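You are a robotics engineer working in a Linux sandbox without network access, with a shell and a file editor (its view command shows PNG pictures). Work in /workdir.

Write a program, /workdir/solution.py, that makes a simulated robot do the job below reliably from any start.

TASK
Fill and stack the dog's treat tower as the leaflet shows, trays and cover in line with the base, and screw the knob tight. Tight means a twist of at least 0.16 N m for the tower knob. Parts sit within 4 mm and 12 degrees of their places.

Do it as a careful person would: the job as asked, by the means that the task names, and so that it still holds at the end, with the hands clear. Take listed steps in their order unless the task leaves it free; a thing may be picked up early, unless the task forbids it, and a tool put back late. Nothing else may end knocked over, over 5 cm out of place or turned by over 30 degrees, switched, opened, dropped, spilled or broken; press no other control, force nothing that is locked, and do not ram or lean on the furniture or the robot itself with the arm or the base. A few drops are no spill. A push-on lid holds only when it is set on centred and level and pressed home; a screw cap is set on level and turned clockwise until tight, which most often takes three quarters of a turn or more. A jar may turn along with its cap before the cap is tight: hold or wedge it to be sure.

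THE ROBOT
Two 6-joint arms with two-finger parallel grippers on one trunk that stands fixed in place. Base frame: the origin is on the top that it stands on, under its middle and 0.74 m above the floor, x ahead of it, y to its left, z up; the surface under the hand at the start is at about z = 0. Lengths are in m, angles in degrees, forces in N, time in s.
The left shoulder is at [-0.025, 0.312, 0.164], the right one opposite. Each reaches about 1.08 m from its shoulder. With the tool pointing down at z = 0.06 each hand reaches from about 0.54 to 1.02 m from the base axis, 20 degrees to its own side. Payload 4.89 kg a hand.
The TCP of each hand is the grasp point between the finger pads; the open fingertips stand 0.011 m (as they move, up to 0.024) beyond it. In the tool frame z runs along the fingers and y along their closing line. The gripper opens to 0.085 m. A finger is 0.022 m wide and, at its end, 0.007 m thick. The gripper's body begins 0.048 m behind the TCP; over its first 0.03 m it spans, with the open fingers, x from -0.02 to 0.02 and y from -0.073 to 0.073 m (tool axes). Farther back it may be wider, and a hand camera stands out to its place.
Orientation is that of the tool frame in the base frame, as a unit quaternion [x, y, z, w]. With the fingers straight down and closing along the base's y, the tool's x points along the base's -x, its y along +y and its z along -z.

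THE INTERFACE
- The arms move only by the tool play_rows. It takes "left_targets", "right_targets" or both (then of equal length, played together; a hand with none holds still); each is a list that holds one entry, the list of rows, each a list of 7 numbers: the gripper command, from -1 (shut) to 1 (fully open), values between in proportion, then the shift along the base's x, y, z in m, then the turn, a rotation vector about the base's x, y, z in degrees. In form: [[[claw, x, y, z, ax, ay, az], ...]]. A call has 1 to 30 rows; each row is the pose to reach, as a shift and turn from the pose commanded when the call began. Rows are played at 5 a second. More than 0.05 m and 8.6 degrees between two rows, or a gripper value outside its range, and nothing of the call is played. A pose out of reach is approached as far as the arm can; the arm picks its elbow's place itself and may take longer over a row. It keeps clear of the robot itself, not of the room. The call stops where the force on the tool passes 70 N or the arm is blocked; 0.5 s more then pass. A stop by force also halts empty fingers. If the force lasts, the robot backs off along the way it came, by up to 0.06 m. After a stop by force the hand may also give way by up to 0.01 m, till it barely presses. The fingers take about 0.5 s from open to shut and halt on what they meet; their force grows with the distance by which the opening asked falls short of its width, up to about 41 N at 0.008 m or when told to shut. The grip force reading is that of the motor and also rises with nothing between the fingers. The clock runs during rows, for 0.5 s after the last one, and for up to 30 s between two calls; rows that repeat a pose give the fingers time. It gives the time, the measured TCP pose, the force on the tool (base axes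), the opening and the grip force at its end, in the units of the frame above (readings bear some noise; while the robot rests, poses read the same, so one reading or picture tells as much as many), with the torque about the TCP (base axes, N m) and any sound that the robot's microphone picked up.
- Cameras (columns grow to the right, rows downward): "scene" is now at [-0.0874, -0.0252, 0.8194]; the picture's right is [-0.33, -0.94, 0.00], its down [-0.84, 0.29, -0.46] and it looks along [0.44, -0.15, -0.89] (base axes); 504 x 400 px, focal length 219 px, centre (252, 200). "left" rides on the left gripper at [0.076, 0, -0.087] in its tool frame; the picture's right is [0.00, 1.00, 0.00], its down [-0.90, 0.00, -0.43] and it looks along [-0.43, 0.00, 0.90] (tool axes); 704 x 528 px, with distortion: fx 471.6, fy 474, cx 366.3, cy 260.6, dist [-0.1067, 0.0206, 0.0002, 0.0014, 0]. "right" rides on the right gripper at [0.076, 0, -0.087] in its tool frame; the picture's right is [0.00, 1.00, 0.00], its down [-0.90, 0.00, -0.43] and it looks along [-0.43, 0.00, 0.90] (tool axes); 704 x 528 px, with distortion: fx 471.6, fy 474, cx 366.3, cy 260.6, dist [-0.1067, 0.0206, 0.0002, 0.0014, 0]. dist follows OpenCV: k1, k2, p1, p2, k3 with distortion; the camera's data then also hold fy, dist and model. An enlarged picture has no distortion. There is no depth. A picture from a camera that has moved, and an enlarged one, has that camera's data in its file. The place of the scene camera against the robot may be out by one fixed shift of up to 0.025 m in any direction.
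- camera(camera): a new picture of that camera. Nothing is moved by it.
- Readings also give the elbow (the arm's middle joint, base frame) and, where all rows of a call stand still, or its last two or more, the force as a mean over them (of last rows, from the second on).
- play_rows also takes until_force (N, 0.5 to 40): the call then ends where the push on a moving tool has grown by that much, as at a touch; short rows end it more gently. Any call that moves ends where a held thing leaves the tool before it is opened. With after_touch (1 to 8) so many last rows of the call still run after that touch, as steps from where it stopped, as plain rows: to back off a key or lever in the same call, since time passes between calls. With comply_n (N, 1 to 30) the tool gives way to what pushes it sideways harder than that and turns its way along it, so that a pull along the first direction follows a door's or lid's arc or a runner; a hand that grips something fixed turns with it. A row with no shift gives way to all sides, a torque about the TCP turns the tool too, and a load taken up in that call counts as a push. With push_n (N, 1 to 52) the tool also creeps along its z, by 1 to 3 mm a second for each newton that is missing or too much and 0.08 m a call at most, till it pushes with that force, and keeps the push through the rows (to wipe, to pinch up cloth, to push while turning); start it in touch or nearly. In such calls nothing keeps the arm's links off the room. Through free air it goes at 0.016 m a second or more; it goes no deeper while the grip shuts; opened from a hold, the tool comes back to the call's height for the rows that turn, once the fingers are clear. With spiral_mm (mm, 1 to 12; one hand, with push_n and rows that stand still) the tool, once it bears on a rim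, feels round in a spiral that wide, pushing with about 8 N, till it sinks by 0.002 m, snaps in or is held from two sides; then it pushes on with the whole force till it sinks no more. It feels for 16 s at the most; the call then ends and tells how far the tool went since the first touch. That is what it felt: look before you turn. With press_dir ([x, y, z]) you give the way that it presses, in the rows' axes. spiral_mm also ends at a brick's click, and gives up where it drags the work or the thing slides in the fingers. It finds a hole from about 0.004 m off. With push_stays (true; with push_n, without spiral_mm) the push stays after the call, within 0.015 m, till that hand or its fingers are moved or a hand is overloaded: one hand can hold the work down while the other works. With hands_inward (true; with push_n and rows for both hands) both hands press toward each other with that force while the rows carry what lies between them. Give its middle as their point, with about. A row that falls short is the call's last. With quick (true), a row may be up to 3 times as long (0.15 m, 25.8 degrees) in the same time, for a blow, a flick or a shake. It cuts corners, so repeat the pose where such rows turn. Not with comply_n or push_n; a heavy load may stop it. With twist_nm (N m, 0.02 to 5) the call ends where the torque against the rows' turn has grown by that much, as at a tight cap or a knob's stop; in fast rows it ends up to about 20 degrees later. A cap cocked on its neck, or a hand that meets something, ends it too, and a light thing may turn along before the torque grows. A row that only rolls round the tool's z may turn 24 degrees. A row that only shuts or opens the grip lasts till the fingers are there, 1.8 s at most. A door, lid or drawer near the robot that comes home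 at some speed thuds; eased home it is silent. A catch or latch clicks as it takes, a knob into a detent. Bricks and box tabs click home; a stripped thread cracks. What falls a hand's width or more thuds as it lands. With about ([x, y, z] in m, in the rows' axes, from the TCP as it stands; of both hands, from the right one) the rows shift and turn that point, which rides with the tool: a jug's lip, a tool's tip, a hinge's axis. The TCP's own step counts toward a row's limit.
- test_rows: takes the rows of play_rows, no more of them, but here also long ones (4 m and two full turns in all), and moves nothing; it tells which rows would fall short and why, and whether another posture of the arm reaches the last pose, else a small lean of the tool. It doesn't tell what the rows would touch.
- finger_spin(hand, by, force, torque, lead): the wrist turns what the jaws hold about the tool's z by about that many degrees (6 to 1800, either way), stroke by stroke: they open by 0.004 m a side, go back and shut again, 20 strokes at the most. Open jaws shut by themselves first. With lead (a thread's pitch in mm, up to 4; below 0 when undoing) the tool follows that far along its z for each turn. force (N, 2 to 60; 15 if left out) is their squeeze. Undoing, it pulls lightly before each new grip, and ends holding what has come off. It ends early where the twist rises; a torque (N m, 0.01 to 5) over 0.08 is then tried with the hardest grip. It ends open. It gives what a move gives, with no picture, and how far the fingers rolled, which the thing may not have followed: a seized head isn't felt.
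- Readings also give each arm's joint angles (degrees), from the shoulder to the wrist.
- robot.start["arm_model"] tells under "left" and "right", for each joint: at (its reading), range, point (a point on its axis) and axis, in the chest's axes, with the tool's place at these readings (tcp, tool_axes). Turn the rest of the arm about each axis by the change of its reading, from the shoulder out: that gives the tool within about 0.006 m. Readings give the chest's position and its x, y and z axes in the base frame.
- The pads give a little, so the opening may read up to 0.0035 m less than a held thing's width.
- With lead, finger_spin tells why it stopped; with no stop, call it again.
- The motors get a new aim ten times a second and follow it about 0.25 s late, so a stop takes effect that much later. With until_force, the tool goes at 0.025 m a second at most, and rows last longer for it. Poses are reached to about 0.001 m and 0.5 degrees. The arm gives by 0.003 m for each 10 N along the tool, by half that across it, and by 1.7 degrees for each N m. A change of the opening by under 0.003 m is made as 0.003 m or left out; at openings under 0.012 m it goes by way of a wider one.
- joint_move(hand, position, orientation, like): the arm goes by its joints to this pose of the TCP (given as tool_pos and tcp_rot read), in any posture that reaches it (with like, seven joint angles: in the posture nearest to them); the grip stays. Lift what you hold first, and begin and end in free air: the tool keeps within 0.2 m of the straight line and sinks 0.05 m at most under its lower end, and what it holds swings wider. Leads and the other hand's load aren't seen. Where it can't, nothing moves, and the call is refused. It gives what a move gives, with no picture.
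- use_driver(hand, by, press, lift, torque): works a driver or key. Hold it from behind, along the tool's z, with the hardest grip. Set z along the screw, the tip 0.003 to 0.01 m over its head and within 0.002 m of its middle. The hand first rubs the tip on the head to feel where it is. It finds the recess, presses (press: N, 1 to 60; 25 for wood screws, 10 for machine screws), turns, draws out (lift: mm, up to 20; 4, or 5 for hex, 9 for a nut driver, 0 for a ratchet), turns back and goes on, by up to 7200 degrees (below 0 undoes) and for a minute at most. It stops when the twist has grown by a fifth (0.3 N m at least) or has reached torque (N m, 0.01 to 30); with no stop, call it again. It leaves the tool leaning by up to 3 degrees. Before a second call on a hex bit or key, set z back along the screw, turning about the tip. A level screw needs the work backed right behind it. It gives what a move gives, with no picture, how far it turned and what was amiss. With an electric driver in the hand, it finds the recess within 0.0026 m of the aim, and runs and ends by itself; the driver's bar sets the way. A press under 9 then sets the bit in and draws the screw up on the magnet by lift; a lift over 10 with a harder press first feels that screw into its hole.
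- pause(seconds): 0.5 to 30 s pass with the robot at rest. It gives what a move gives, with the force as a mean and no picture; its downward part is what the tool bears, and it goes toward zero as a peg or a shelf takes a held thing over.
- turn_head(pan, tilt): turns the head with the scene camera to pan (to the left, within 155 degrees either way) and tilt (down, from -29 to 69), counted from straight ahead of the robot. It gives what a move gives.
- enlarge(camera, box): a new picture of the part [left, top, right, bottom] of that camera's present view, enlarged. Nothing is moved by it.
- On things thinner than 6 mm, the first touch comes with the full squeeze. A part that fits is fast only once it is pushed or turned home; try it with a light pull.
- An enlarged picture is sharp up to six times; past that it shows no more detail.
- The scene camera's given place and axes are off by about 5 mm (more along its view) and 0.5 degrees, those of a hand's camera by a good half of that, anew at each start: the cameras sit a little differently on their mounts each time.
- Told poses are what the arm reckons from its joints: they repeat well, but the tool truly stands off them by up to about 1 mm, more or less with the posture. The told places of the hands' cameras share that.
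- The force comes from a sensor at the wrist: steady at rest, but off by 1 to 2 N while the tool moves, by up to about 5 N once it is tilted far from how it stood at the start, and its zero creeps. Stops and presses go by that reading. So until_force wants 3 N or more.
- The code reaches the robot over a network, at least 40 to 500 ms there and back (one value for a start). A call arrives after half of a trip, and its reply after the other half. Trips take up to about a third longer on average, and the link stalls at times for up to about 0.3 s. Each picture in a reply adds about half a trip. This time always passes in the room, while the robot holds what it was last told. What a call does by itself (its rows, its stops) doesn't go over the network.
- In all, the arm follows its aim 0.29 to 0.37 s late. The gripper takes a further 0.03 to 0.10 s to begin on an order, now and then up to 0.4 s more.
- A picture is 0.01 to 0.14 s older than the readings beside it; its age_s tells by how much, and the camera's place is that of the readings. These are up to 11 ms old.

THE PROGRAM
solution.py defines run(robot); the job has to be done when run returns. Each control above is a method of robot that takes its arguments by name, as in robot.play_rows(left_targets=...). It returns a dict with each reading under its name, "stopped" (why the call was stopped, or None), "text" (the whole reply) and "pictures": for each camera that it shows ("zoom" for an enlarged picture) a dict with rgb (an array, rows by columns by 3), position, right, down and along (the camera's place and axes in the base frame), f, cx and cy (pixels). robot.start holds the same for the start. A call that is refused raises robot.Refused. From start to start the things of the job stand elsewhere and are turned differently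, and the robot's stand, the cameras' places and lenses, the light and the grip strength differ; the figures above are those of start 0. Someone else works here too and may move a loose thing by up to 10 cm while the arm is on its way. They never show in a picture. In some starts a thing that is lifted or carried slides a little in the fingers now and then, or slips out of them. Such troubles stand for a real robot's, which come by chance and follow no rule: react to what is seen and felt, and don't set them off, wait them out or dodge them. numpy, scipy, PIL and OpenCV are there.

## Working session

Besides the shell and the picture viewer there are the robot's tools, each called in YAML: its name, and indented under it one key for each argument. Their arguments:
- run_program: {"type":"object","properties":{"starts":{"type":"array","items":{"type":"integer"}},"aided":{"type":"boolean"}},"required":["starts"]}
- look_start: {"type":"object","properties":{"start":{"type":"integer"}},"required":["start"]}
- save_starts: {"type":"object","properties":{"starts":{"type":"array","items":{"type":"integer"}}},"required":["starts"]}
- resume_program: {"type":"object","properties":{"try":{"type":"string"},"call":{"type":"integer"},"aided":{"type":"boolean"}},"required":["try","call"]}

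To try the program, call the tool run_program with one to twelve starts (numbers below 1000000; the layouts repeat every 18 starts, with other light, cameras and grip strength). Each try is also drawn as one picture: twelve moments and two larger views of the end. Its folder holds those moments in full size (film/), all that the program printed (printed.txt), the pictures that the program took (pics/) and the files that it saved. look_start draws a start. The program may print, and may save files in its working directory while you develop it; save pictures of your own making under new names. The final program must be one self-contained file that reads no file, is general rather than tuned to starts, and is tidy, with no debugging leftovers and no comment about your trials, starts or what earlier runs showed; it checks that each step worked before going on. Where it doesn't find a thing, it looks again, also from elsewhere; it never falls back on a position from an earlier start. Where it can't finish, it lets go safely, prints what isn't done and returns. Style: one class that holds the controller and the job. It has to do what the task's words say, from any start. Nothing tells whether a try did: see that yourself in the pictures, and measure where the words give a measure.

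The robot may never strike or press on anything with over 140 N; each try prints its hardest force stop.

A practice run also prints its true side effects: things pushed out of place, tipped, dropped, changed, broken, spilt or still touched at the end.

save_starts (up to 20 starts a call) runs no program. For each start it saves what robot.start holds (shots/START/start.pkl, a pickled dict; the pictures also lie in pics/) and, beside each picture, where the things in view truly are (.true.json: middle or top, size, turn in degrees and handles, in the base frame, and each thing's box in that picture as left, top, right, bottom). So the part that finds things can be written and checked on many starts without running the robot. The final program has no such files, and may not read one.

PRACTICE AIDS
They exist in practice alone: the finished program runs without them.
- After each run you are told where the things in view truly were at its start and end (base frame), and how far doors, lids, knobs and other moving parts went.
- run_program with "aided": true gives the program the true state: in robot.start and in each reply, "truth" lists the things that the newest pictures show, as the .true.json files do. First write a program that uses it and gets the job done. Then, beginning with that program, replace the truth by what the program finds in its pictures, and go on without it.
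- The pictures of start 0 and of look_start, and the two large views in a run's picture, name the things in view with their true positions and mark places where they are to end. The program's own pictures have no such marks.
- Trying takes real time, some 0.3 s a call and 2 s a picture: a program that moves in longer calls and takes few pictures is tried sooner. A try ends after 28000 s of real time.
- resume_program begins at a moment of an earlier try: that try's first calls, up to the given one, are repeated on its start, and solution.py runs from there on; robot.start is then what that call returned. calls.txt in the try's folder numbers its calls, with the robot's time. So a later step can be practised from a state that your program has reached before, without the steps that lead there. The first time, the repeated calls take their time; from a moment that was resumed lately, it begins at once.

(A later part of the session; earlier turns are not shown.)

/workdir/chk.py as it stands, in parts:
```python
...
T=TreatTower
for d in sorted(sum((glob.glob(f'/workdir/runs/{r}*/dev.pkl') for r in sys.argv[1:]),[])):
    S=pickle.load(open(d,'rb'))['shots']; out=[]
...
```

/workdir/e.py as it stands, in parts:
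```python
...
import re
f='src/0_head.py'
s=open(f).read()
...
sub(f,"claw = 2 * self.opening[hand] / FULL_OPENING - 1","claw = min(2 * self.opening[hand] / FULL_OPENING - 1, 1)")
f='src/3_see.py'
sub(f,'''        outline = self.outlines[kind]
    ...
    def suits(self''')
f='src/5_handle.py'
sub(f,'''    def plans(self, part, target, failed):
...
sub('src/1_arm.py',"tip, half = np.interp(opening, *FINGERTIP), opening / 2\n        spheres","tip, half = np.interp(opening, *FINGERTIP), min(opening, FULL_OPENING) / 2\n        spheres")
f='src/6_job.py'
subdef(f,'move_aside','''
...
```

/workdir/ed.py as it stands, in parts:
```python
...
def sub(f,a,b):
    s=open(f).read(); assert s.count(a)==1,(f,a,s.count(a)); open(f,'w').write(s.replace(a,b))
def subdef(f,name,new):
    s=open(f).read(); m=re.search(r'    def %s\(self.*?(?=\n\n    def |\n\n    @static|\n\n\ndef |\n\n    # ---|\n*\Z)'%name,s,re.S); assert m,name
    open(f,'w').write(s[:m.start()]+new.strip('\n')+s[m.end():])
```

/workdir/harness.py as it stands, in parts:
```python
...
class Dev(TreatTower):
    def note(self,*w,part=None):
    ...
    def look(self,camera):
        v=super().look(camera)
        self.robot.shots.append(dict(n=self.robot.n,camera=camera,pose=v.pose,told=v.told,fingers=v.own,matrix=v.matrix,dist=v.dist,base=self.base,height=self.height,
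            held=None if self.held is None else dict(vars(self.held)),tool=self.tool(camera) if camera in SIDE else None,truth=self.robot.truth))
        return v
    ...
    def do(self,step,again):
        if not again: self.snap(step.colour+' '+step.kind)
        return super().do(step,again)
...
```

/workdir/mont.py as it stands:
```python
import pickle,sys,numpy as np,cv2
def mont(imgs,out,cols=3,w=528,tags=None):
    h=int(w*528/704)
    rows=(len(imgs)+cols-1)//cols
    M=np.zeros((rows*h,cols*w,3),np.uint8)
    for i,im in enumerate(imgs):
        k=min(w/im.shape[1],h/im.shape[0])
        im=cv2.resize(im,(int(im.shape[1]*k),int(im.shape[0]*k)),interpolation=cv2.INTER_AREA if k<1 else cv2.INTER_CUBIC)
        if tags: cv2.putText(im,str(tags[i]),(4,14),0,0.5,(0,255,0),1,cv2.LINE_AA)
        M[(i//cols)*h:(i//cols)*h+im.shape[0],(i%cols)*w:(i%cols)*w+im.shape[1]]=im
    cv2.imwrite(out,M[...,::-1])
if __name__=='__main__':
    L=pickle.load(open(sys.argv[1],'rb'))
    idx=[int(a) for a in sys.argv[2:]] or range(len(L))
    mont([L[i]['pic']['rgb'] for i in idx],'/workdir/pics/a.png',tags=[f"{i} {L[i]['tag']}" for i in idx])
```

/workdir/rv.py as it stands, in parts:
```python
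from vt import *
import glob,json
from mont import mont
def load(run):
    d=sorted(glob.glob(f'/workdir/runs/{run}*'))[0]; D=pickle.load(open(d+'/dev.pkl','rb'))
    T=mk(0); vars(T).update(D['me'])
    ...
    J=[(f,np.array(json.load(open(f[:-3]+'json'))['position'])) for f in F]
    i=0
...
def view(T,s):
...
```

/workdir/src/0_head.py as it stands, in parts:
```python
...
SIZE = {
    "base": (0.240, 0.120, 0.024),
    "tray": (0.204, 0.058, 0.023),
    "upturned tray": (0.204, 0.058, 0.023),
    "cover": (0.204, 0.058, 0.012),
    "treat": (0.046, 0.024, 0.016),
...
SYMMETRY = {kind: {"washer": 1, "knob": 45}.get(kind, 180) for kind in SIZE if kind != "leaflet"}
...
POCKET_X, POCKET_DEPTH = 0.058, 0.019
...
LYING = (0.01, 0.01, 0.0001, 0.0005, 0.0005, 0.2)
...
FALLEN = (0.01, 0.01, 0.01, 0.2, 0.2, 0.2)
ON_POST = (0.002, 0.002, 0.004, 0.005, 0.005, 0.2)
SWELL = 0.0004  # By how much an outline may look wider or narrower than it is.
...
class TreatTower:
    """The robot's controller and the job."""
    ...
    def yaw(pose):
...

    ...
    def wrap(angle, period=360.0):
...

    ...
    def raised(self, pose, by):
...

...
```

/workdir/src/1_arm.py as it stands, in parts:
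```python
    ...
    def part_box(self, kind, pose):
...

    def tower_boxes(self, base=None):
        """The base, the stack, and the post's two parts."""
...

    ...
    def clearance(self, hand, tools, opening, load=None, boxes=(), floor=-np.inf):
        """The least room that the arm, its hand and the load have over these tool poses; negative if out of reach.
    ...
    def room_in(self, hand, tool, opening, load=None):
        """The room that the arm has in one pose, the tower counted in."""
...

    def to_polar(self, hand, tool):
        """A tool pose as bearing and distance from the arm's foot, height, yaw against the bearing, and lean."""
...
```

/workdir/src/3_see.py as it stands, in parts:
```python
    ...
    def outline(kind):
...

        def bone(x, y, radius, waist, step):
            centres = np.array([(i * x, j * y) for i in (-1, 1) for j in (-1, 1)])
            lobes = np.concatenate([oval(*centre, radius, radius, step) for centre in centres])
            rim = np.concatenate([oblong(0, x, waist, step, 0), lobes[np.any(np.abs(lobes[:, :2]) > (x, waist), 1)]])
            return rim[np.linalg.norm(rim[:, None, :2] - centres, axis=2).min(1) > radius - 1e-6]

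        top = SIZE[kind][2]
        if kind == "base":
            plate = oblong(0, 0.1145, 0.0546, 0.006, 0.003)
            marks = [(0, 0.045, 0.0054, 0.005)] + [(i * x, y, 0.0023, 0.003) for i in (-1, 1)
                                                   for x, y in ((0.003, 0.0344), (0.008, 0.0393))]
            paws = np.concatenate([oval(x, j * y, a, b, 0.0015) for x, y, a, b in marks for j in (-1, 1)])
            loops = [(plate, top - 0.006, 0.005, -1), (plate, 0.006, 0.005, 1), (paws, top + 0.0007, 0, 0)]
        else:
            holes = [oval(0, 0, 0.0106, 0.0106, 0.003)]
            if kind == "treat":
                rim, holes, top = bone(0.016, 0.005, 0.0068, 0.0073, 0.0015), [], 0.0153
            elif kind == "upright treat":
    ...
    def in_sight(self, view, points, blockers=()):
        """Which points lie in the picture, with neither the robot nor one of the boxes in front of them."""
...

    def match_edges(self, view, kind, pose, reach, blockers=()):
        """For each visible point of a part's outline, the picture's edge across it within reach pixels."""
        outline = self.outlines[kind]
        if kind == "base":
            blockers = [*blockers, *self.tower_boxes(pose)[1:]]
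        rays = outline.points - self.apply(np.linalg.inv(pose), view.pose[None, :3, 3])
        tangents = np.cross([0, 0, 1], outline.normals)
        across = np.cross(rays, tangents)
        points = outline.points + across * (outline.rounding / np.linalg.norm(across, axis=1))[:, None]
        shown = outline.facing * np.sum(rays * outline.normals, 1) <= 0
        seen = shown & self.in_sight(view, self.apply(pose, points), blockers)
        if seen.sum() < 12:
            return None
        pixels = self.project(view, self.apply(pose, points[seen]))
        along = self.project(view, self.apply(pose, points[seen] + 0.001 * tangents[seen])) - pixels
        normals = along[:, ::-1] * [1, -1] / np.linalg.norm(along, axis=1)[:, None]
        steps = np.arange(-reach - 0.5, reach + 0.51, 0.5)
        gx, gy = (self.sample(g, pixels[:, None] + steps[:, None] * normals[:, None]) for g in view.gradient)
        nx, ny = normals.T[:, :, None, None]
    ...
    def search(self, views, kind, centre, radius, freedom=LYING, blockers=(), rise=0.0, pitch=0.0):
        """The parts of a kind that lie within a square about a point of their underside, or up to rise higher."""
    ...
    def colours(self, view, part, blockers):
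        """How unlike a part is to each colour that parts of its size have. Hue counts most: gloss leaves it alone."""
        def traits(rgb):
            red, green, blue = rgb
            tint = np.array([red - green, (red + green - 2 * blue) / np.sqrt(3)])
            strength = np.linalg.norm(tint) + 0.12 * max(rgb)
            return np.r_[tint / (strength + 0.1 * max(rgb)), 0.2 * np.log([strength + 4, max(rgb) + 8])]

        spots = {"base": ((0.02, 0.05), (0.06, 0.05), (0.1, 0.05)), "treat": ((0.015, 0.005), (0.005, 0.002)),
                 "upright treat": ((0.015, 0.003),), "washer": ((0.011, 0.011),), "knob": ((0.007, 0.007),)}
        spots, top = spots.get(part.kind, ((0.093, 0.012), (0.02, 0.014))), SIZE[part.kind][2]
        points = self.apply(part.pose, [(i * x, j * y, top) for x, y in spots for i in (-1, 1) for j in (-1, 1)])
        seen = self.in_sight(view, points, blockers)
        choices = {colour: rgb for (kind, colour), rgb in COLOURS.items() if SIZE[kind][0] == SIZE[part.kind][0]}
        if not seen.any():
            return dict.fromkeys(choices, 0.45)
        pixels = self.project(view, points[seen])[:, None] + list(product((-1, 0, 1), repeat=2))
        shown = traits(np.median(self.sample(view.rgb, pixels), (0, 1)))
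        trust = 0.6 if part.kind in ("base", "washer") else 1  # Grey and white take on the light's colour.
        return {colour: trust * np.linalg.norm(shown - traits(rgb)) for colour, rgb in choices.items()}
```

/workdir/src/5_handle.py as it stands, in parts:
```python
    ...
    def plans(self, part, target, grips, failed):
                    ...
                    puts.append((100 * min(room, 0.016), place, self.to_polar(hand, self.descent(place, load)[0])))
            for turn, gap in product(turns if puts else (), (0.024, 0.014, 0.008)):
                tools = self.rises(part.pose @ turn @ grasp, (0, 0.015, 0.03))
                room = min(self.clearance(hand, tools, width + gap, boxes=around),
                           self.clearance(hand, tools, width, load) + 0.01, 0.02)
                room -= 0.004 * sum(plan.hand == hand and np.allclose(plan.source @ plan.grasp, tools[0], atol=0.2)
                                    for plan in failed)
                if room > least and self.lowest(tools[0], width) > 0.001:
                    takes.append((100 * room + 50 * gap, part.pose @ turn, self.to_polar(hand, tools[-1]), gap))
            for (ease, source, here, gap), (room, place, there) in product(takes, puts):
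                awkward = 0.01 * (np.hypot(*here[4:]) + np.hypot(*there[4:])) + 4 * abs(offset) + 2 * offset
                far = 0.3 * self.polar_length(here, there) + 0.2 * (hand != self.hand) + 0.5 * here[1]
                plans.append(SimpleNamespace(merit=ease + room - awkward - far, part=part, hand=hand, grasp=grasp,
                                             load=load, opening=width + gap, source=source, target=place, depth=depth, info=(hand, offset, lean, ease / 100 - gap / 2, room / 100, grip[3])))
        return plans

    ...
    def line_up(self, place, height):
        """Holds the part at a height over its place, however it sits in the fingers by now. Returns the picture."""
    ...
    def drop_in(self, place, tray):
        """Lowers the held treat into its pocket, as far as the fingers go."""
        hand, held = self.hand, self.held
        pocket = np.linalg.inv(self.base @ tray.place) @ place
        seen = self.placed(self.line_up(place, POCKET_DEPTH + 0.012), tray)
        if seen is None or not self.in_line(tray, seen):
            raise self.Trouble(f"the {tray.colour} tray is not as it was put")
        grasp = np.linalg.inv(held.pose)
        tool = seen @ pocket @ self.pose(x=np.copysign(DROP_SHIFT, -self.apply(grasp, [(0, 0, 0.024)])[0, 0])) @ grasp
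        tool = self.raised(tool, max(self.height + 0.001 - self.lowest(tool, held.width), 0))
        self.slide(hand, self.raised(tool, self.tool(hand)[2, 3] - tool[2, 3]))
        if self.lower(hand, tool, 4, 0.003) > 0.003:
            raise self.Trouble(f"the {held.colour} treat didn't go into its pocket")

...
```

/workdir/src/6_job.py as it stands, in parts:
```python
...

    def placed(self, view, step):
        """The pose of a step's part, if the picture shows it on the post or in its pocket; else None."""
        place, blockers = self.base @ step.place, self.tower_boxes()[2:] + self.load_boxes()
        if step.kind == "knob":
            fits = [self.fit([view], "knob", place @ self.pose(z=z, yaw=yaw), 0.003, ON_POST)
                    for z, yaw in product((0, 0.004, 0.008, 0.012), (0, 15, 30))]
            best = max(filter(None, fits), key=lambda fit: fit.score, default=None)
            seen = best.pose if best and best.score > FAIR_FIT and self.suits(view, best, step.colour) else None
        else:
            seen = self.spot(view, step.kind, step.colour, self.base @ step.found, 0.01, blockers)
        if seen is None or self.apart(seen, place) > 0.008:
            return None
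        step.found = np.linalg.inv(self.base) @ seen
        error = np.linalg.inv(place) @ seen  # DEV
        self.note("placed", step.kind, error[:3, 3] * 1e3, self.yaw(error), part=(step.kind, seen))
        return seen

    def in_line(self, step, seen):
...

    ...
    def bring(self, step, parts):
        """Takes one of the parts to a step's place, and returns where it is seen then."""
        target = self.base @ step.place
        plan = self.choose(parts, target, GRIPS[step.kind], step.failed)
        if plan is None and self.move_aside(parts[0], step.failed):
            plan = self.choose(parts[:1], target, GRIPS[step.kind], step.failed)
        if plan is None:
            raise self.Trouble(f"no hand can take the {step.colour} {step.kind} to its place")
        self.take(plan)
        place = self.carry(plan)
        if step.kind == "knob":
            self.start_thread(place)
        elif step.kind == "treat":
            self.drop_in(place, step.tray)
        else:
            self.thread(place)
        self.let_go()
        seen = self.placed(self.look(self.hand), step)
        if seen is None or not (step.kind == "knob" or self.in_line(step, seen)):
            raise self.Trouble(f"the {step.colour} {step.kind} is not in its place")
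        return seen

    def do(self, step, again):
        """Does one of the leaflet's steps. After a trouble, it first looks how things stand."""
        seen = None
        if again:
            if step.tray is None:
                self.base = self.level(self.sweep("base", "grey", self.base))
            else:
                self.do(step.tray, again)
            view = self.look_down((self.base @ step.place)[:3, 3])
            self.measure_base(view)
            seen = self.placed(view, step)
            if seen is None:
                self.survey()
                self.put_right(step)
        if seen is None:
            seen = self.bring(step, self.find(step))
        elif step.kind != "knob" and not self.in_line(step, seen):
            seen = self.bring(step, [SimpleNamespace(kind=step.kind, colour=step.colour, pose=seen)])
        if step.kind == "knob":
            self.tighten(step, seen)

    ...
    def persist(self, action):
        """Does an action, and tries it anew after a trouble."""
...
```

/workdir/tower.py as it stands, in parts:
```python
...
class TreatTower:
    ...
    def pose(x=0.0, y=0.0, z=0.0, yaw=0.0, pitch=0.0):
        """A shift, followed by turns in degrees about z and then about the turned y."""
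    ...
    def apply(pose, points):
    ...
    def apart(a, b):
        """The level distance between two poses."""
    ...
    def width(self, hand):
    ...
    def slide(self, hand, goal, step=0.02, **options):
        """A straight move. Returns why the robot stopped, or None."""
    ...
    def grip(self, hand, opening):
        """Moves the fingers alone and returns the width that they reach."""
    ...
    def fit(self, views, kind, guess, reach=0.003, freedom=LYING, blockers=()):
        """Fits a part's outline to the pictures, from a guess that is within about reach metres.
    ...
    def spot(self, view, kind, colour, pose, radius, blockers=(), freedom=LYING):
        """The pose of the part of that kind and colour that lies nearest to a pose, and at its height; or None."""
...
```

View /workdir/pics/a.png

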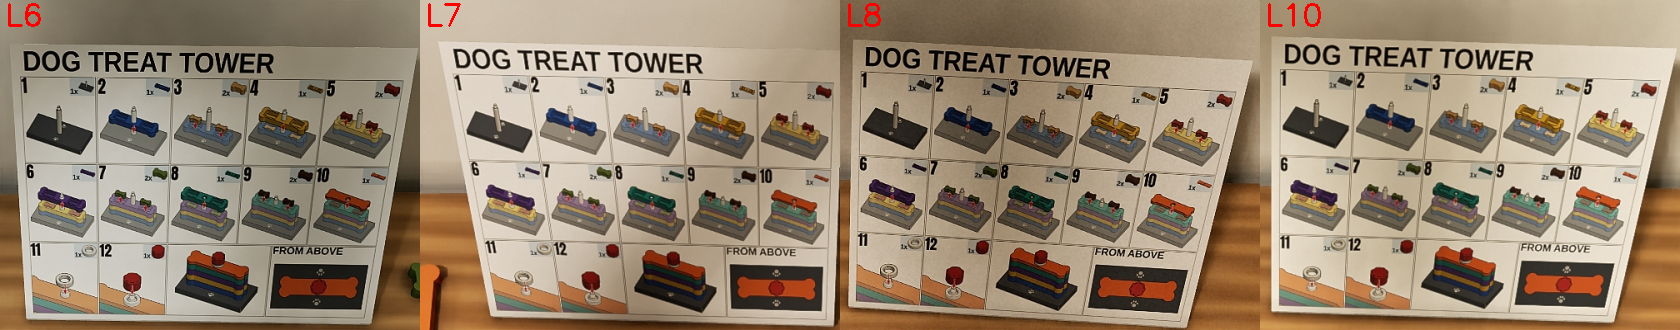

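```bash
cd /workdir; awk '$1>=342 && $1<=400' runs/036_start117/log.txt | grep -v loose | cut -c1-170; echo; awk '$1>=348 && $1<=364' runs/036_start114/log.txt | grep -v loose | cut -c1-170; cat sh1.py | head -30; python3 sh1.py 036_start114 363
```

```text
344 714s c143 placed cover [-1.4 -0.1  0. ] -0.22 | err [-0.8  2.2  0. ] 0.2
344 714s c143 SNAP white washer
344 714s c145 plan white washer ('left', 0.0, -32.0, 0.015, 0.011, 0.0) [295.5  37.8 128. ]
347 725s c145 seen [0.5 4.7 0. ] 0.40 | err [-0.5  0.5  0. ] 0.1
349 726s c145 seen [ 0.  -0.3  0. ] -0.12 | err [-0.3  0.7  0. ] -0.0
350 729s c145 lower  [-0.6  0.1 -0.2] [-1.9, 0.3, 2.2]
351 729s c145 seen [ 0.2 -0.2  0. ] -0.13 | err [-0.3  1.   0. ] -0.2
352 731s c145 grip 37.10 32.50
353 732s c145 TROUBLE the white washer didn't come up 37.10 [143.1 327.9  44.3]
354 732s c145 LOOK 0.0062238784
355 735s c145 lower stopped in row 10  [ 0.2 -0.2  1.8] [-2.6, -0.9, 2.4]
361 744s c146 base [ 0.2  0.1 -0. ] -0.02 | err [-0.2  1.5 -0.5] -0.2
387 796s c172 round washer 0.87 False 1 False [141.1 331.6   0.4] 0.28 | err [ 0.1 -0.4  0.4] 0.5
387 796s c175 plan white washer ('left', 0.0, 48.0, 0.017, 0.011, 0.0) [295.8  37.5 128. ]
391 818s c175 seen [-0.7 -4.   0. ] 0.04 | err [-0.5  0.8  0. ] 0.5
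393 821s c175 seen [0.1 0.  0. ] 0.21 | err [-0.4  0.8  0. ] -0.3
394 823s c175 lower  [ 0.6 -0.1 -0.2] [-2.5, -0.5, 2.2]
395 823s c176 seen [-0.  0.  0.] 0.30 | err [-0.4  0.8  0. ] -0.0
396 825s c176 grip 36.80 32.70
398 827s c176 hold 0.98 3 4.40 [-0.7  0.5  2.2] [ 0.  -0.4  0. ] | err [0.2 0.2 2.2] -0.2
400 834s c176 base [ 0.6 -0.2 -0. ] -0.53 | err [-0.3  0.8 -0.5] -0.8

349 769s c163 lower  [ 0.1 -0.   0.1] [-0.2, 0.3, -0.7]
352 773s c163 placed treat [ 2.1  0.8 -0. ] -0.94 | err [ 0.3  0.6 -0. ] -0.1
352 773s c163 SNAP orange cover
352 773s c164 plan orange cover ('right', -0.054, 0.0, 0.02, 0.016, 0.0) [208.3   4.5 116. ]
354 778s c164 seen [0.9 0.7 0. ] 0.09 | err [-0.2  0.3  0. ] -0.3
356 781s c164 seen [-0.3  0.1 -0. ] 0.01 | err [-0.5  0.3 -0. ] -0.3
357 784s c164 lower  [0.4 0.2 0.2] [-0.2, 0.7, -0.1]
358 784s c164 seen [-0.1  0.1 -0. ] -0.04 | err [-0.7  0.4 -0. ] -0.3
359 786s c164 grip 45.10 30.80
361 788s c164 hold 0.77 3 2.80 [ 0.5  0.1 -0.8] [-0.  -1.2 -0.1] | err [ 0.5  0.8 -0.8] -0.3
363 793s c165 TROUBLE the tower is not where it was seen 45.10 [155.9 144.2 201.2]
364 793s c165 LOOK 0.010001596
import sys
from rv import *
run=sys.argv[1]; T,S=load(run); ims=[];lab=[]
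for n in map(int,sys.argv[2:]):
    s=[s for s in S if s['n']==n][0]; v=view(T,s)
    ps=[SimpleNamespace(kind='base',pose=s['base'])] if s['base'] is not None else []
    im=v.rgb.copy()
    if s['held']:
        h=s['held']; ps.append(SimpleNamespace(kind=h['kind'],pose=s['tool']@h['pose']))
        if s['truth']:
            c=ps[-1].pose[:3,3]; ts=[t for t in s['truth'] if h['kind'] in t['name']]
            if ts: t=min(ts,key=lambda t:np.linalg.norm(c-t['centre'])); print(n,t['name'],t['centre'],t['yaw'],'tilt',t['tilt'],t['foot_top_z'])
    for p in ps:
        P=T.apply(p.pose,T.outlines[p.kind].points[T.outlines[p.kind].facing<=0]); 
        for u in T.project(v,P)[T.in_sight(v,P)]: cv2.circle(im,tuple(int(round(x)) for x in u),1,(0,255,0),-1)
    ims.append(im); lab.append(str(n))
cols=2 if len(ims)<=4 else 3
mont(ims,'/workdir/pics/a.png',cols,1400//cols,lab)
363 orange tower cover [0.209, 0.154, 0.184] 11.0 tilt 0 [0.177, 0.19]
```

View /workdir/pics/a.png

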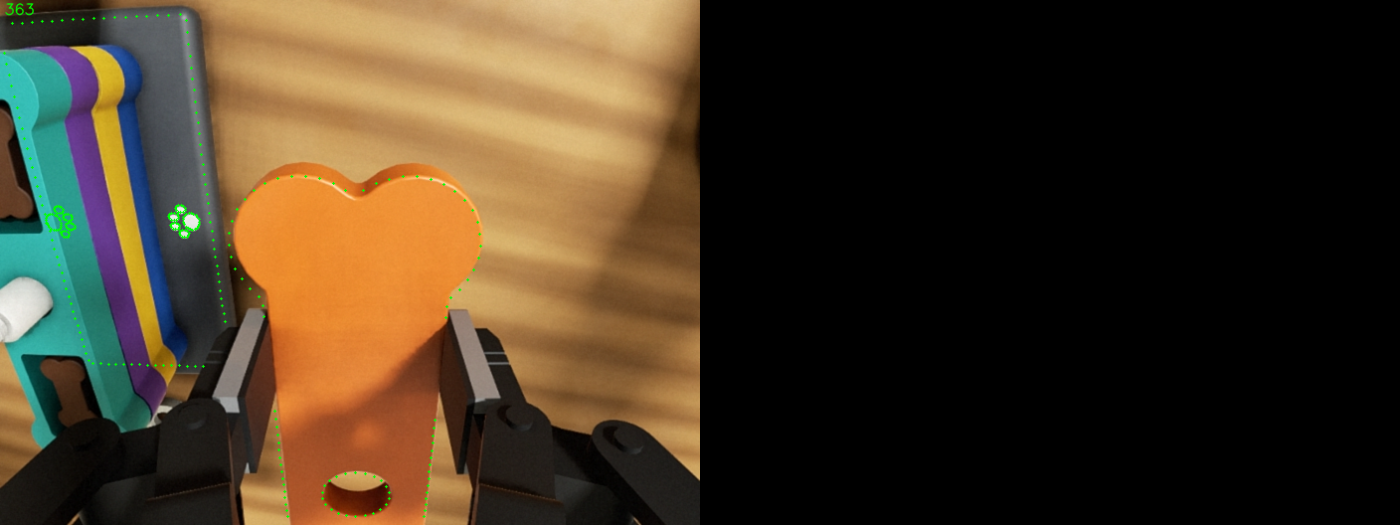

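```bash
cd /workdir && cat rv.py; cat > b1.py <<'E'
from rv import *
T,S=load('036_start114'); s=[s for s in S if s['n']==363][0]; v=view(T,s); T.height=s['height']; T.base=s['base']
lb=[T.part_box('cover',s['tool']@s['held']['pose'])]
f=T.fit([v],'base',s['base'],0.003,LYING,lb); print(f.score,f.share,T.colours(v,f,lb),T.colours(v,f,lb+T.tower_boxes()[1:]))
E
python3 b1.py
```

```text
from vt import *
import glob,json
from mont import mont
def load(run):
    d=sorted(glob.glob(f'/workdir/runs/{run}*'))[0]; D=pickle.load(open(d+'/dev.pkl','rb'))
    T=mk(0); vars(T).update(D['me'])
    F=[f for f in sorted(glob.glob(d+'/pics/*.png'),key=lambda f:int(f.split('/')[-1].split('_')[0])) if 'zoom' not in f and '/000_' not in f]
    J=[(f,np.array(json.load(open(f[:-3]+'json'))['position'])) for f in F]
    i=0
    for s in D['shots']:
        while np.linalg.norm(J[i][1]-s['told'][:3,3])>2e-4 or s['camera'] not in J[i][0]: i+=1
        s['file']=J[i][0]; i=min(i+1,len(J)-1)
    return T,D['shots']
def view(T,s):
    rgb=cv2.imread(s['file'])[...,::-1].copy(); m=s['matrix']; t=s['told']
    v=T.view(dict(rgb=rgb,right=t[:3,0],down=t[:3,1],along=t[:3,2],position=t[:3,3],f=m[0,0],fy=m[1,1],cx=m[0,2],cy=m[1,2],dist=s['dist']),'scene')
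    v.pose=s['pose']; v.own=s['fingers']; T.base=s['base']; T.height=s['height']
    return v
def crop(T,v,p,k=4,w=130,h=100):
    u,c=T.project(v,T.apply(p.pose,[(0,0,SIZE[p.kind][2]/2)]))[0].astype(int); im=draw(T,v,[p],k)
    return im[max(0,k*(c-h)):k*(c+h),max(0,k*(u-w)):k*(u+w)]
0.9878048780487805 0.4628099173553719 {'grey': np.float64(0.5806389350157952)} {'grey': np.float64(0.262504589020626)}
```

```bash
cd /workdir && python3 - <<'E'
from ed import *
sub('src/3_see.py','''    def match_edges(self''','''    def hiders(self, kind, pose, blockers):
        """The boxes that may hide a part: the given ones and, for the base, what stands on it."""
        return [*blockers, *self.tower_boxes(pose)[1:]] if kind == "base" else blockers

    def match_edges(self''')
sub('src/3_see.py','''        if kind == "base":
            blockers = [*blockers, *self.tower_boxes(pose)[1:]]
''','')
sub('src/3_see.py',"self.in_sight(view, self.apply(pose, points), blockers)","self.in_sight(view, self.apply(pose, points), self.hiders(kind, pose, blockers))")
sub('src/3_see.py',"seen = self.in_sight(view, points, blockers)","seen = self.in_sight(view, points, self.hiders(part.kind, part.pose, blockers))")
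E
./build.sh; python3 b1.py
cat > slips.py <<'E'
import glob,re,collections
C=collections.Counter(); n=0
for f in sorted(glob.glob('/workdir/runs/0[23]*/log.txt')):
    L=open(f).read().split('\n'); n+=1; part=None; prev=''
    for l in L:
        m=re.search(r' plan (\w+) (\w+) (\(.*\))',l)
        if m: part=m.groups()
        m=re.search(r'TROUBLE (.*?) ([\d.]+) \[(.*)\]',l)
        if m and 'DROP' not in prev and part and re.search("left the tool|come up|slipped|turned in",m[1]) and (float(m[2])<20 or 'left the tool' in m[1] or float(m[2])<30 and part[1] in('tray','cover')):
            C[part[1]]+=1; print(f.split('/')[-2],part[0],part[1],part[2][:24],m[1][-30:] if 'left the' not in m[1] else 'left',m[2],m[3])
        prev=l
print(n,C)
E
python3 slips.py
```

```text
0.9878048780487805 0.4628099173553719 {'grey': np.float64(0.262504589020626)} {'grey': np.float64(0.262504589020626)}
021_start6 red treat ('right', 0.014, 16.0, 0 left 0.00  394.7 -244.7  145.9
021_start6 red treat ('right', -0.014, 8.0, 0 left 0.00  330.5 -108.   145.4
023_start18 yellow tray ('left', -0.054, -16.0,  the yellow tray didn't come up 0.00 140.6 104.4  71.2
023_start27 green treat ('right', -0.014, 0.0, 0 the green treat didn't come up 0.00 458.1 183.5  76.5
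027_start31 blue tray ('right', -0.054, -24.0, the blue tray didn't come up 0.00  357.8 -398.3   70.9
027_start36 purple tray ('right', 0.054, 48.0, - the purple tray didn't come up 0.00  187.3 -514.7   69.7
028_start48 yellow tray ('left', 0.054, 48.0, 0. left 0.00 253.6 366.8  87.5
028_start48 red treat ('right', -0.014, 0.0, 0 left 0.00  364.7 -199.8  112.6
028_start55 green treat ('left', -0.014, 0.0, 0. left 0.00  295.2 -177.   155.3
028_start56 orange cover ('right', -0.054, 0.0, 0 he orange cover didn't come up 0.00 428.3 169.5  68.3
028_start57 orange cover ('right', -0.054, 0.0, 0 he orange cover didn't come up 0.00 465.3  92.8  69.8
028_start62 teal tray ('right', -0.054, 0.0, 0 the teal tray didn't come up 6.80 269.9 182.8  72.5
030_start1011 brown treat ('right', -0.014, 0.0, 0 the brown treat didn't come up 0.00  509.8 -555.9   75.8
030_start1012 beige treat ('left', -0.014, -8.0, 0 left 0.00 462.6   6.8 110.7
030_start1012 green treat ('right', -0.014, 0.0, 0 left 0.00 429.2 -90.3 168. 
030_start1014 purple tray ('right', -0.054, -8.0,  the purple tray didn't come up 3.60  301.6 -234.5   72.6
030_start1015 purple tray ('right', -0.054, -8.0,  left 0.00 181.6  67.4 206.2
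035_start1026 yellow tray ('left', -0.054, -16.0,  the yellow tray didn't come up 0.00 140.4 104.9  71.3
035_start1026 yellow tray ('left', -0.054, -16.0,  left 0.00 251.4  25.7 114.5
035_start1030 beige treat ('right', -0.014, -8.0,  left 0.00 309.6 199.4 114.5
036_start104 teal tray ('left', -0.054, 0.0, 0. left 0.00 270.8 157.1 113.2
036_start104 teal tray ('left', -0.054, 0.0, 0. left 4.00  253.1 -182.6  206. 
036_start106 blue tray ('right', -0.054, -32.0, the blue tray didn't come up 22.50  269.6 -366.3   71.7
036_start107 blue tray ('left', -0.054, -24.0,  the blue tray didn't come up 0.00  357.9 -182.5   70.5
036_start107 purple tray ('left', -0.054, -8.0, 0 the purple tray didn't come up 0.00  263.1 -161.6   72.4
036_start107 purple tray ('left', -0.054, -8.0, 0 left 0.00  215.1 -180.9  142.3
036_start118 teal tray ('right', -0.054, 0.0, 0 left 0.00 256.7 144.9 102.6
036_start119 brown treat ('left', -0.014, 0.0, 0. left 0.00 242.4 -45.5 172.6
036_start119 orange cover ('left', -0.054, 0.0, 0. he orange cover didn't come up 0.00 461.9 397.7  67. 
104 Counter({'tray': 16, 'treat': 10, 'cover': 3})
```

```bash
cd /workdir && cat > pc1.py <<'E'
from rv import *
import re,sys
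rows=[]
for d in sorted(sum((glob.glob(f'/workdir/runs/{r}*/dev.pkl') for r in sys.argv[1:]),[])):
    run=d.split('/')[-2]; T,S=load(run); N={s['n']:s for s in S}
    for l in open(d.replace('dev.pkl','log.txt')):
        if ' placed treat' not in l: continue
        s=N[int(l.split()[0])]; v=view(T,s); B=s['base']
        ts=[t for t in s['truth'] if 'treat' in t['name'] and T.apart(T.pose(*t['centre']),B)<.1 and t['centre'][2]>s['height']-.02]
        for t in ts:
            q=T.apply(np.linalg.inv(B),[t['centre']])[0]
            if abs(abs(q[0])-.058)>.012 or abs(q[1])>.012: continue
            place=B@T.pose(np.sign(q[0])*.058,0,s['height']-POCKET_DEPTH)
            if not T.in_sight(v,place[None,:3,3])[0] or T.apart(place,s['tool'])>.05: continue
            bl=T.tower_boxes()[2:]
            P=T.spot(v,'treat',t['name'].split()[0],place,.01,bl)
            if P is None: continue
            f=T.fit([v],'treat',P,.002,LYING,bl)
            g=[T.fit([v],'treat',place@T.pose(x=x*np.sign(-p),z=.0098,pitch=p),.003,(.003,.003,.002,.02,.05,.1),bl) for p in(-26,26) for x in (0,.004)]
            rows.append((run,s['n'],t['tilt'],round(f.score,2),round(max(x.score for x in g if x),2)))
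for r in sorted(rows,key=lambda r:r[3]-r[4])[:14]: print(r)
print([r for r in rows if 10<r[2]<170]); print(len(rows),np.percentile([r[3] for r in rows],[0,1,5,50]))
E
timeout 550 python3 pc1.py 035 030 036
```

```text
('035_start1026', 191, 26, np.float64(0.61), np.float64(0.91))
('030_start1013', 203, 25, np.float64(0.65), np.float64(0.93))
('030_start1012', 635, 25, np.float64(0.61), np.float64(0.87))
('035_start1029', 415, 25, np.float64(0.66), np.float64(0.82))
('030_start1010', 136, 0, np.float64(0.96), np.float64(0.96))
('030_start1011', 198, 0, np.float64(0.89), np.float64(0.89))
('035_start1023', 150, 0, np.float64(0.93), np.float64(0.92))
('030_start1012', 342, 0, np.float64(0.94), np.float64(0.92))
('030_start1012', 363, 0, np.float64(0.93), np.float64(0.9))
('036_start114', 135, 0, np.float64(0.93), np.float64(0.9))
('035_start1028', 177, 0, np.float64(0.94), np.float64(0.9))
('030_start1008', 214, 0, np.float64(0.88), np.float64(0.84))
('036_start104', 144, 0, np.float64(0.96), np.float64(0.91))
('036_start105', 114, 0, np.float64(0.96), np.float64(0.9))
[('030_start1012', 635, 25, np.float64(0.61), np.float64(0.87)), ('030_start1013', 203, 25, np.float64(0.65), np.float64(0.93)), ('035_start1026', 191, 26, np.float64(0.61), np.float64(0.91)), ('035_start1029', 415, 25, np.float64(0.66), np.float64(0.82))]
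269 [0.61   0.6568 0.904  0.96  ]
```

```bash
cd /workdir && awk '$1>=243 && $1<=250' runs/035_start1024/log.txt | grep -v loose | cut -c1-170; python3 - <<'E'
from rv import *
T,S=load('035_start1024'); ims=[];lab=[]
for s in S:
    if 236<=s['n']<=249 or s['n'] in(284,285,287):
        ims.append(cv2.imread(s['file'])[...,::-1].copy()); lab.append(str(s['n']))
print(lab); mont(ims[:9],'/workdir/pics/a.png',3,480,lab[:9])
E
```

```text
243 532s c251 round treat 0.87 True 0 True [213.1 -15.4  66.5] 40.95 | err [-1.9  0.2  0.5] -0.3
243 532s c257 plan red treat ('right', -0.014, 0.0, -0.003, 0.016, 0.0) [ 310. -150.    0.]
245 565s c257 seen [ 0.8  0.6 -0. ] -1.01 | err [-1.3  0.5 -0.1] -1.5
247 568s c257 seen [-0.3 -0.4 -0. ] 0.95 | err [-1.6  0.3  0.1] -0.4
248 570s c257 lower stopped in row 5 ( [ 0.7 -0.2 11.9] [3.8, -3.2, -1.8]
248 570s c257 TROUBLE the fingers met something at the red treat 48.00 [222.4  -5.8 109.4]
249 570s c257 LOOK 0.010319111
['239', '241', '243', '245', '247', '249', '285', '287']
```

View /workdir/pics/a.png

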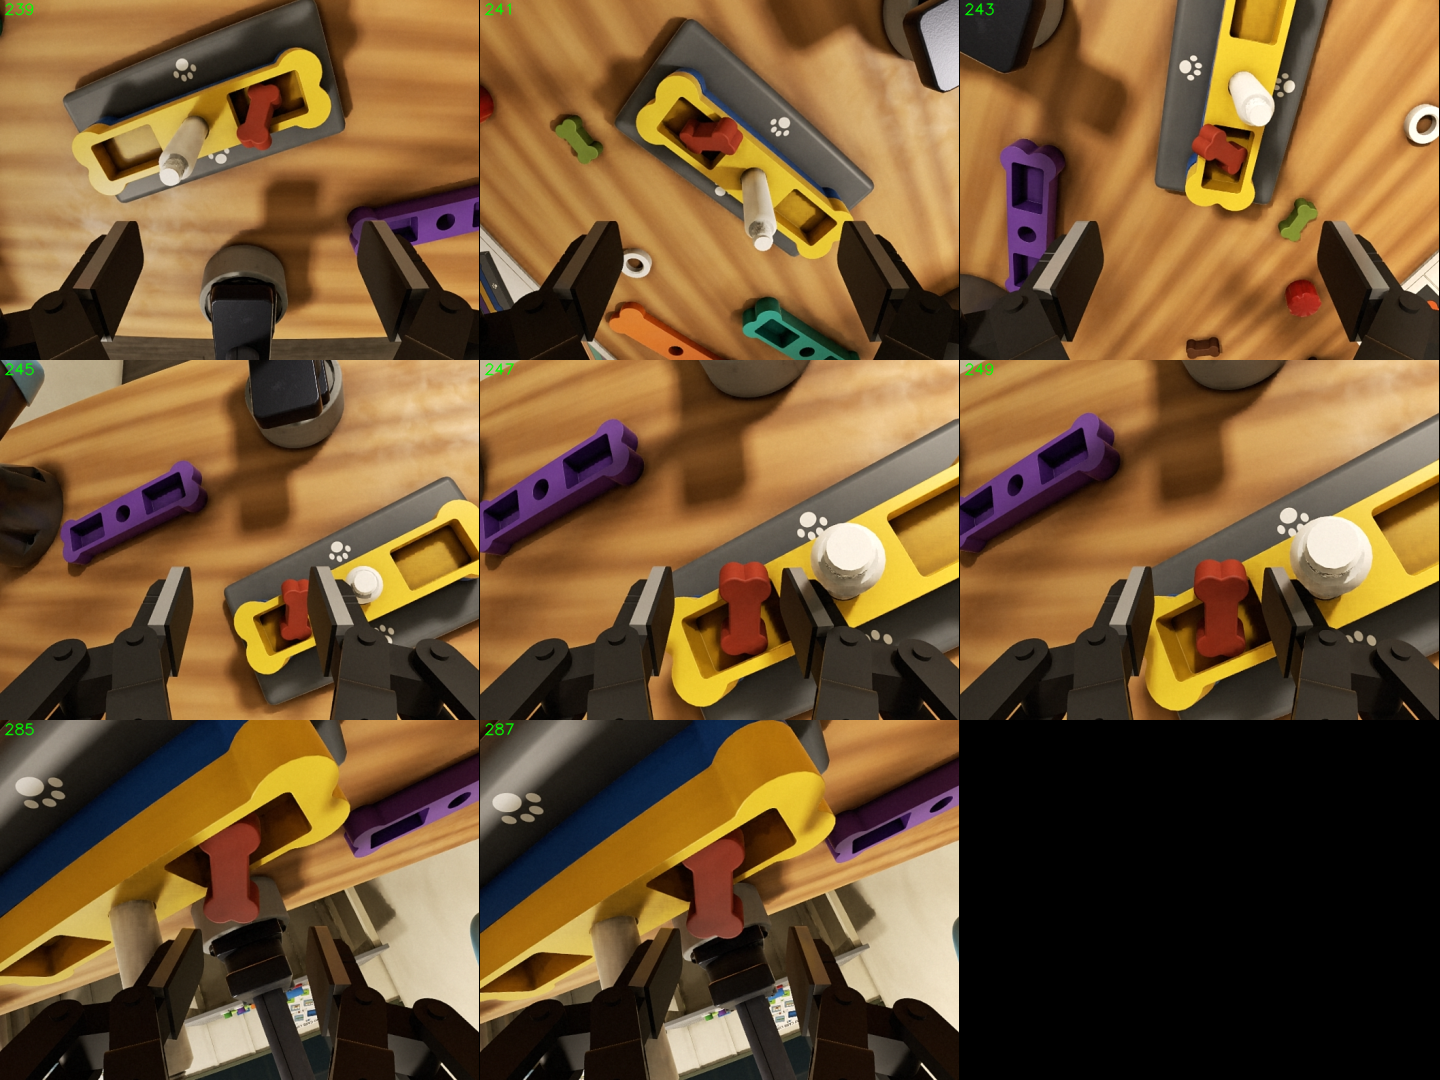

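```bash
cd /workdir && cp -r src src_036 && python3 - <<'E'
from ed import *
H,J='src/5_handle.py','src/6_job.py'
sub(H,"""                    takes.append((100 * room + 50 * gap, part.pose @ turn, self.to_polar(hand, tools[-1]), gap))
""","""                    ease = 100 * room + 200 * min(room - 0.004, 0) + 50 * gap
                    takes.append((ease, part.pose @ turn, self.to_polar(hand, tools[-1]), gap))
""")
sub(J,"""        else:
            seen = self.spot(view, step.kind, step.colour, self.base @ step.found, 0.01, blockers)
""","""        elif step.kind == "treat":
            seen = self.in_pocket(view, step.colour, place, blockers)
        else:
            seen = self.spot(view, step.kind, step.colour, self.base @ step.found, 0.01, blockers)
""")
sub(J,'''    def placed(self''','''    def in_pocket(self, view, colour, place, blockers):
        """A treat's pose in its pocket: flat, or with one end up on the rim if that fits clearly better; or None."""
        flat = self.spot(view, "treat", colour, place, 0.01, blockers)
        if flat is None:
            return None
        tilts = (self.pose(x=-end * x, z=0.0098, pitch=26 * end) for end in (-1, 1) for x in (0, 0.004))
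        fits = [self.fit([view], "treat", flat, 0.002, LYING, blockers)]
        fits += [self.fit([view], "treat", place @ tilt, 0.003, PERCHED, blockers) for tilt in tilts]
        best = max(filter(None, fits), key=lambda fit: fit.score + 0.08 * (fit is fits[0]), default=None)
        return best and best.pose

    def placed(self''')
subdef(J,'in_line','''
    def seated(self, step, seen):
        """Whether a placed part lies as it should: a treat flat, and a tray or the cover in line with the base."""
        if step.kind in ("tray", "cover"):
            return abs(self.wrap(self.yaw(seen) - self.yaw(self.base), SYMMETRY[step.kind])) < 3
        return seen[2, 2] > 0.98
''')
sub(J,'not (step.kind == "knob" or self.in_line(step, seen))','not self.seated(step, seen)')
sub(J,'elif step.kind != "knob" and not self.in_line(step, seen):','elif not self.seated(step, seen):')
sub(H,"self.in_line(tray, seen)","self.seated(tray, seen)")
sub('src/0_head.py',"ON_POST =","PERCHED = (0.003, 0.003, 0.002, 0.02, 0.05, 0.1)\nON_POST =")
E
./build.sh; python3 mkfinal.py; cat > exp5.py <<'E'
import sys; sys.path.insert(0,'/workdir')
import harness
from harness import *
real=TreatTower.drop_in
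def drop_in(T,place,tray):
    S=int(os.getcwd().split('start')[-1]); st=T.todo[0]
    if not hasattr(T,'xr'): T.xr=np.random.default_rng(S)
    if getattr(st,'spoilt',0): return real(T,place,tray)
    st.spoilt=1; r=T.xr
    off=T.pose(r.choice([-1,1])*r.uniform(.006,.011),0,0) if r.uniform()<.6 else T.pose(r.uniform(-.008,.008),r.uniform(-.01,.01),0,r.choice([-1,1])*r.uniform(15,60))
    T.line_up(place,POCKET_DEPTH+0.012)
    tool=T.raised(place@off,POCKET_DEPTH+0.004)@np.linalg.inv(T.held.pose)
    if T.room_in(T.hand,T.raised(tool,.004),T.held.width+.014)<-0.002 and T.clearance(T.hand,tool[None],T.held.width+.014,boxes=T.tower_boxes()[2:])<0.003: T.note('SKIP'); return real(T,place,tray)
    T.slide(T.hand,tool); T.grip(T.hand,T.width(T.hand)+.006); T.look(T.hand)
    c=place[:3,3]; t=min([t for t in T.robot.truth if 'treat' in t['name']],key=lambda t:np.linalg.norm(c-t['centre']))
    T.note('SPOILT',off[:2,3]*1e3,T.yaw(off),'->',T.apply(np.linalg.inv(place),[t['centre']])[0]*1e3,T.wrap(t['yaw']-T.yaw(place),180),'tilt',t['tilt'])
harness.Dev.drop_in=drop_in
def build(T):
    while T.todo[0].colour!='green':
        step=T.todo[0]
        if step.kind=='tray': T.height=step.place[2,3]+SIZE['tray'][2]
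        T.persist(lambda again:T.do(step,again)); T.todo.pop(0)
    T.todo=[]
harness.Dev.build=build
E
cp exp5.py solution.py
```

```text
(no output)
```

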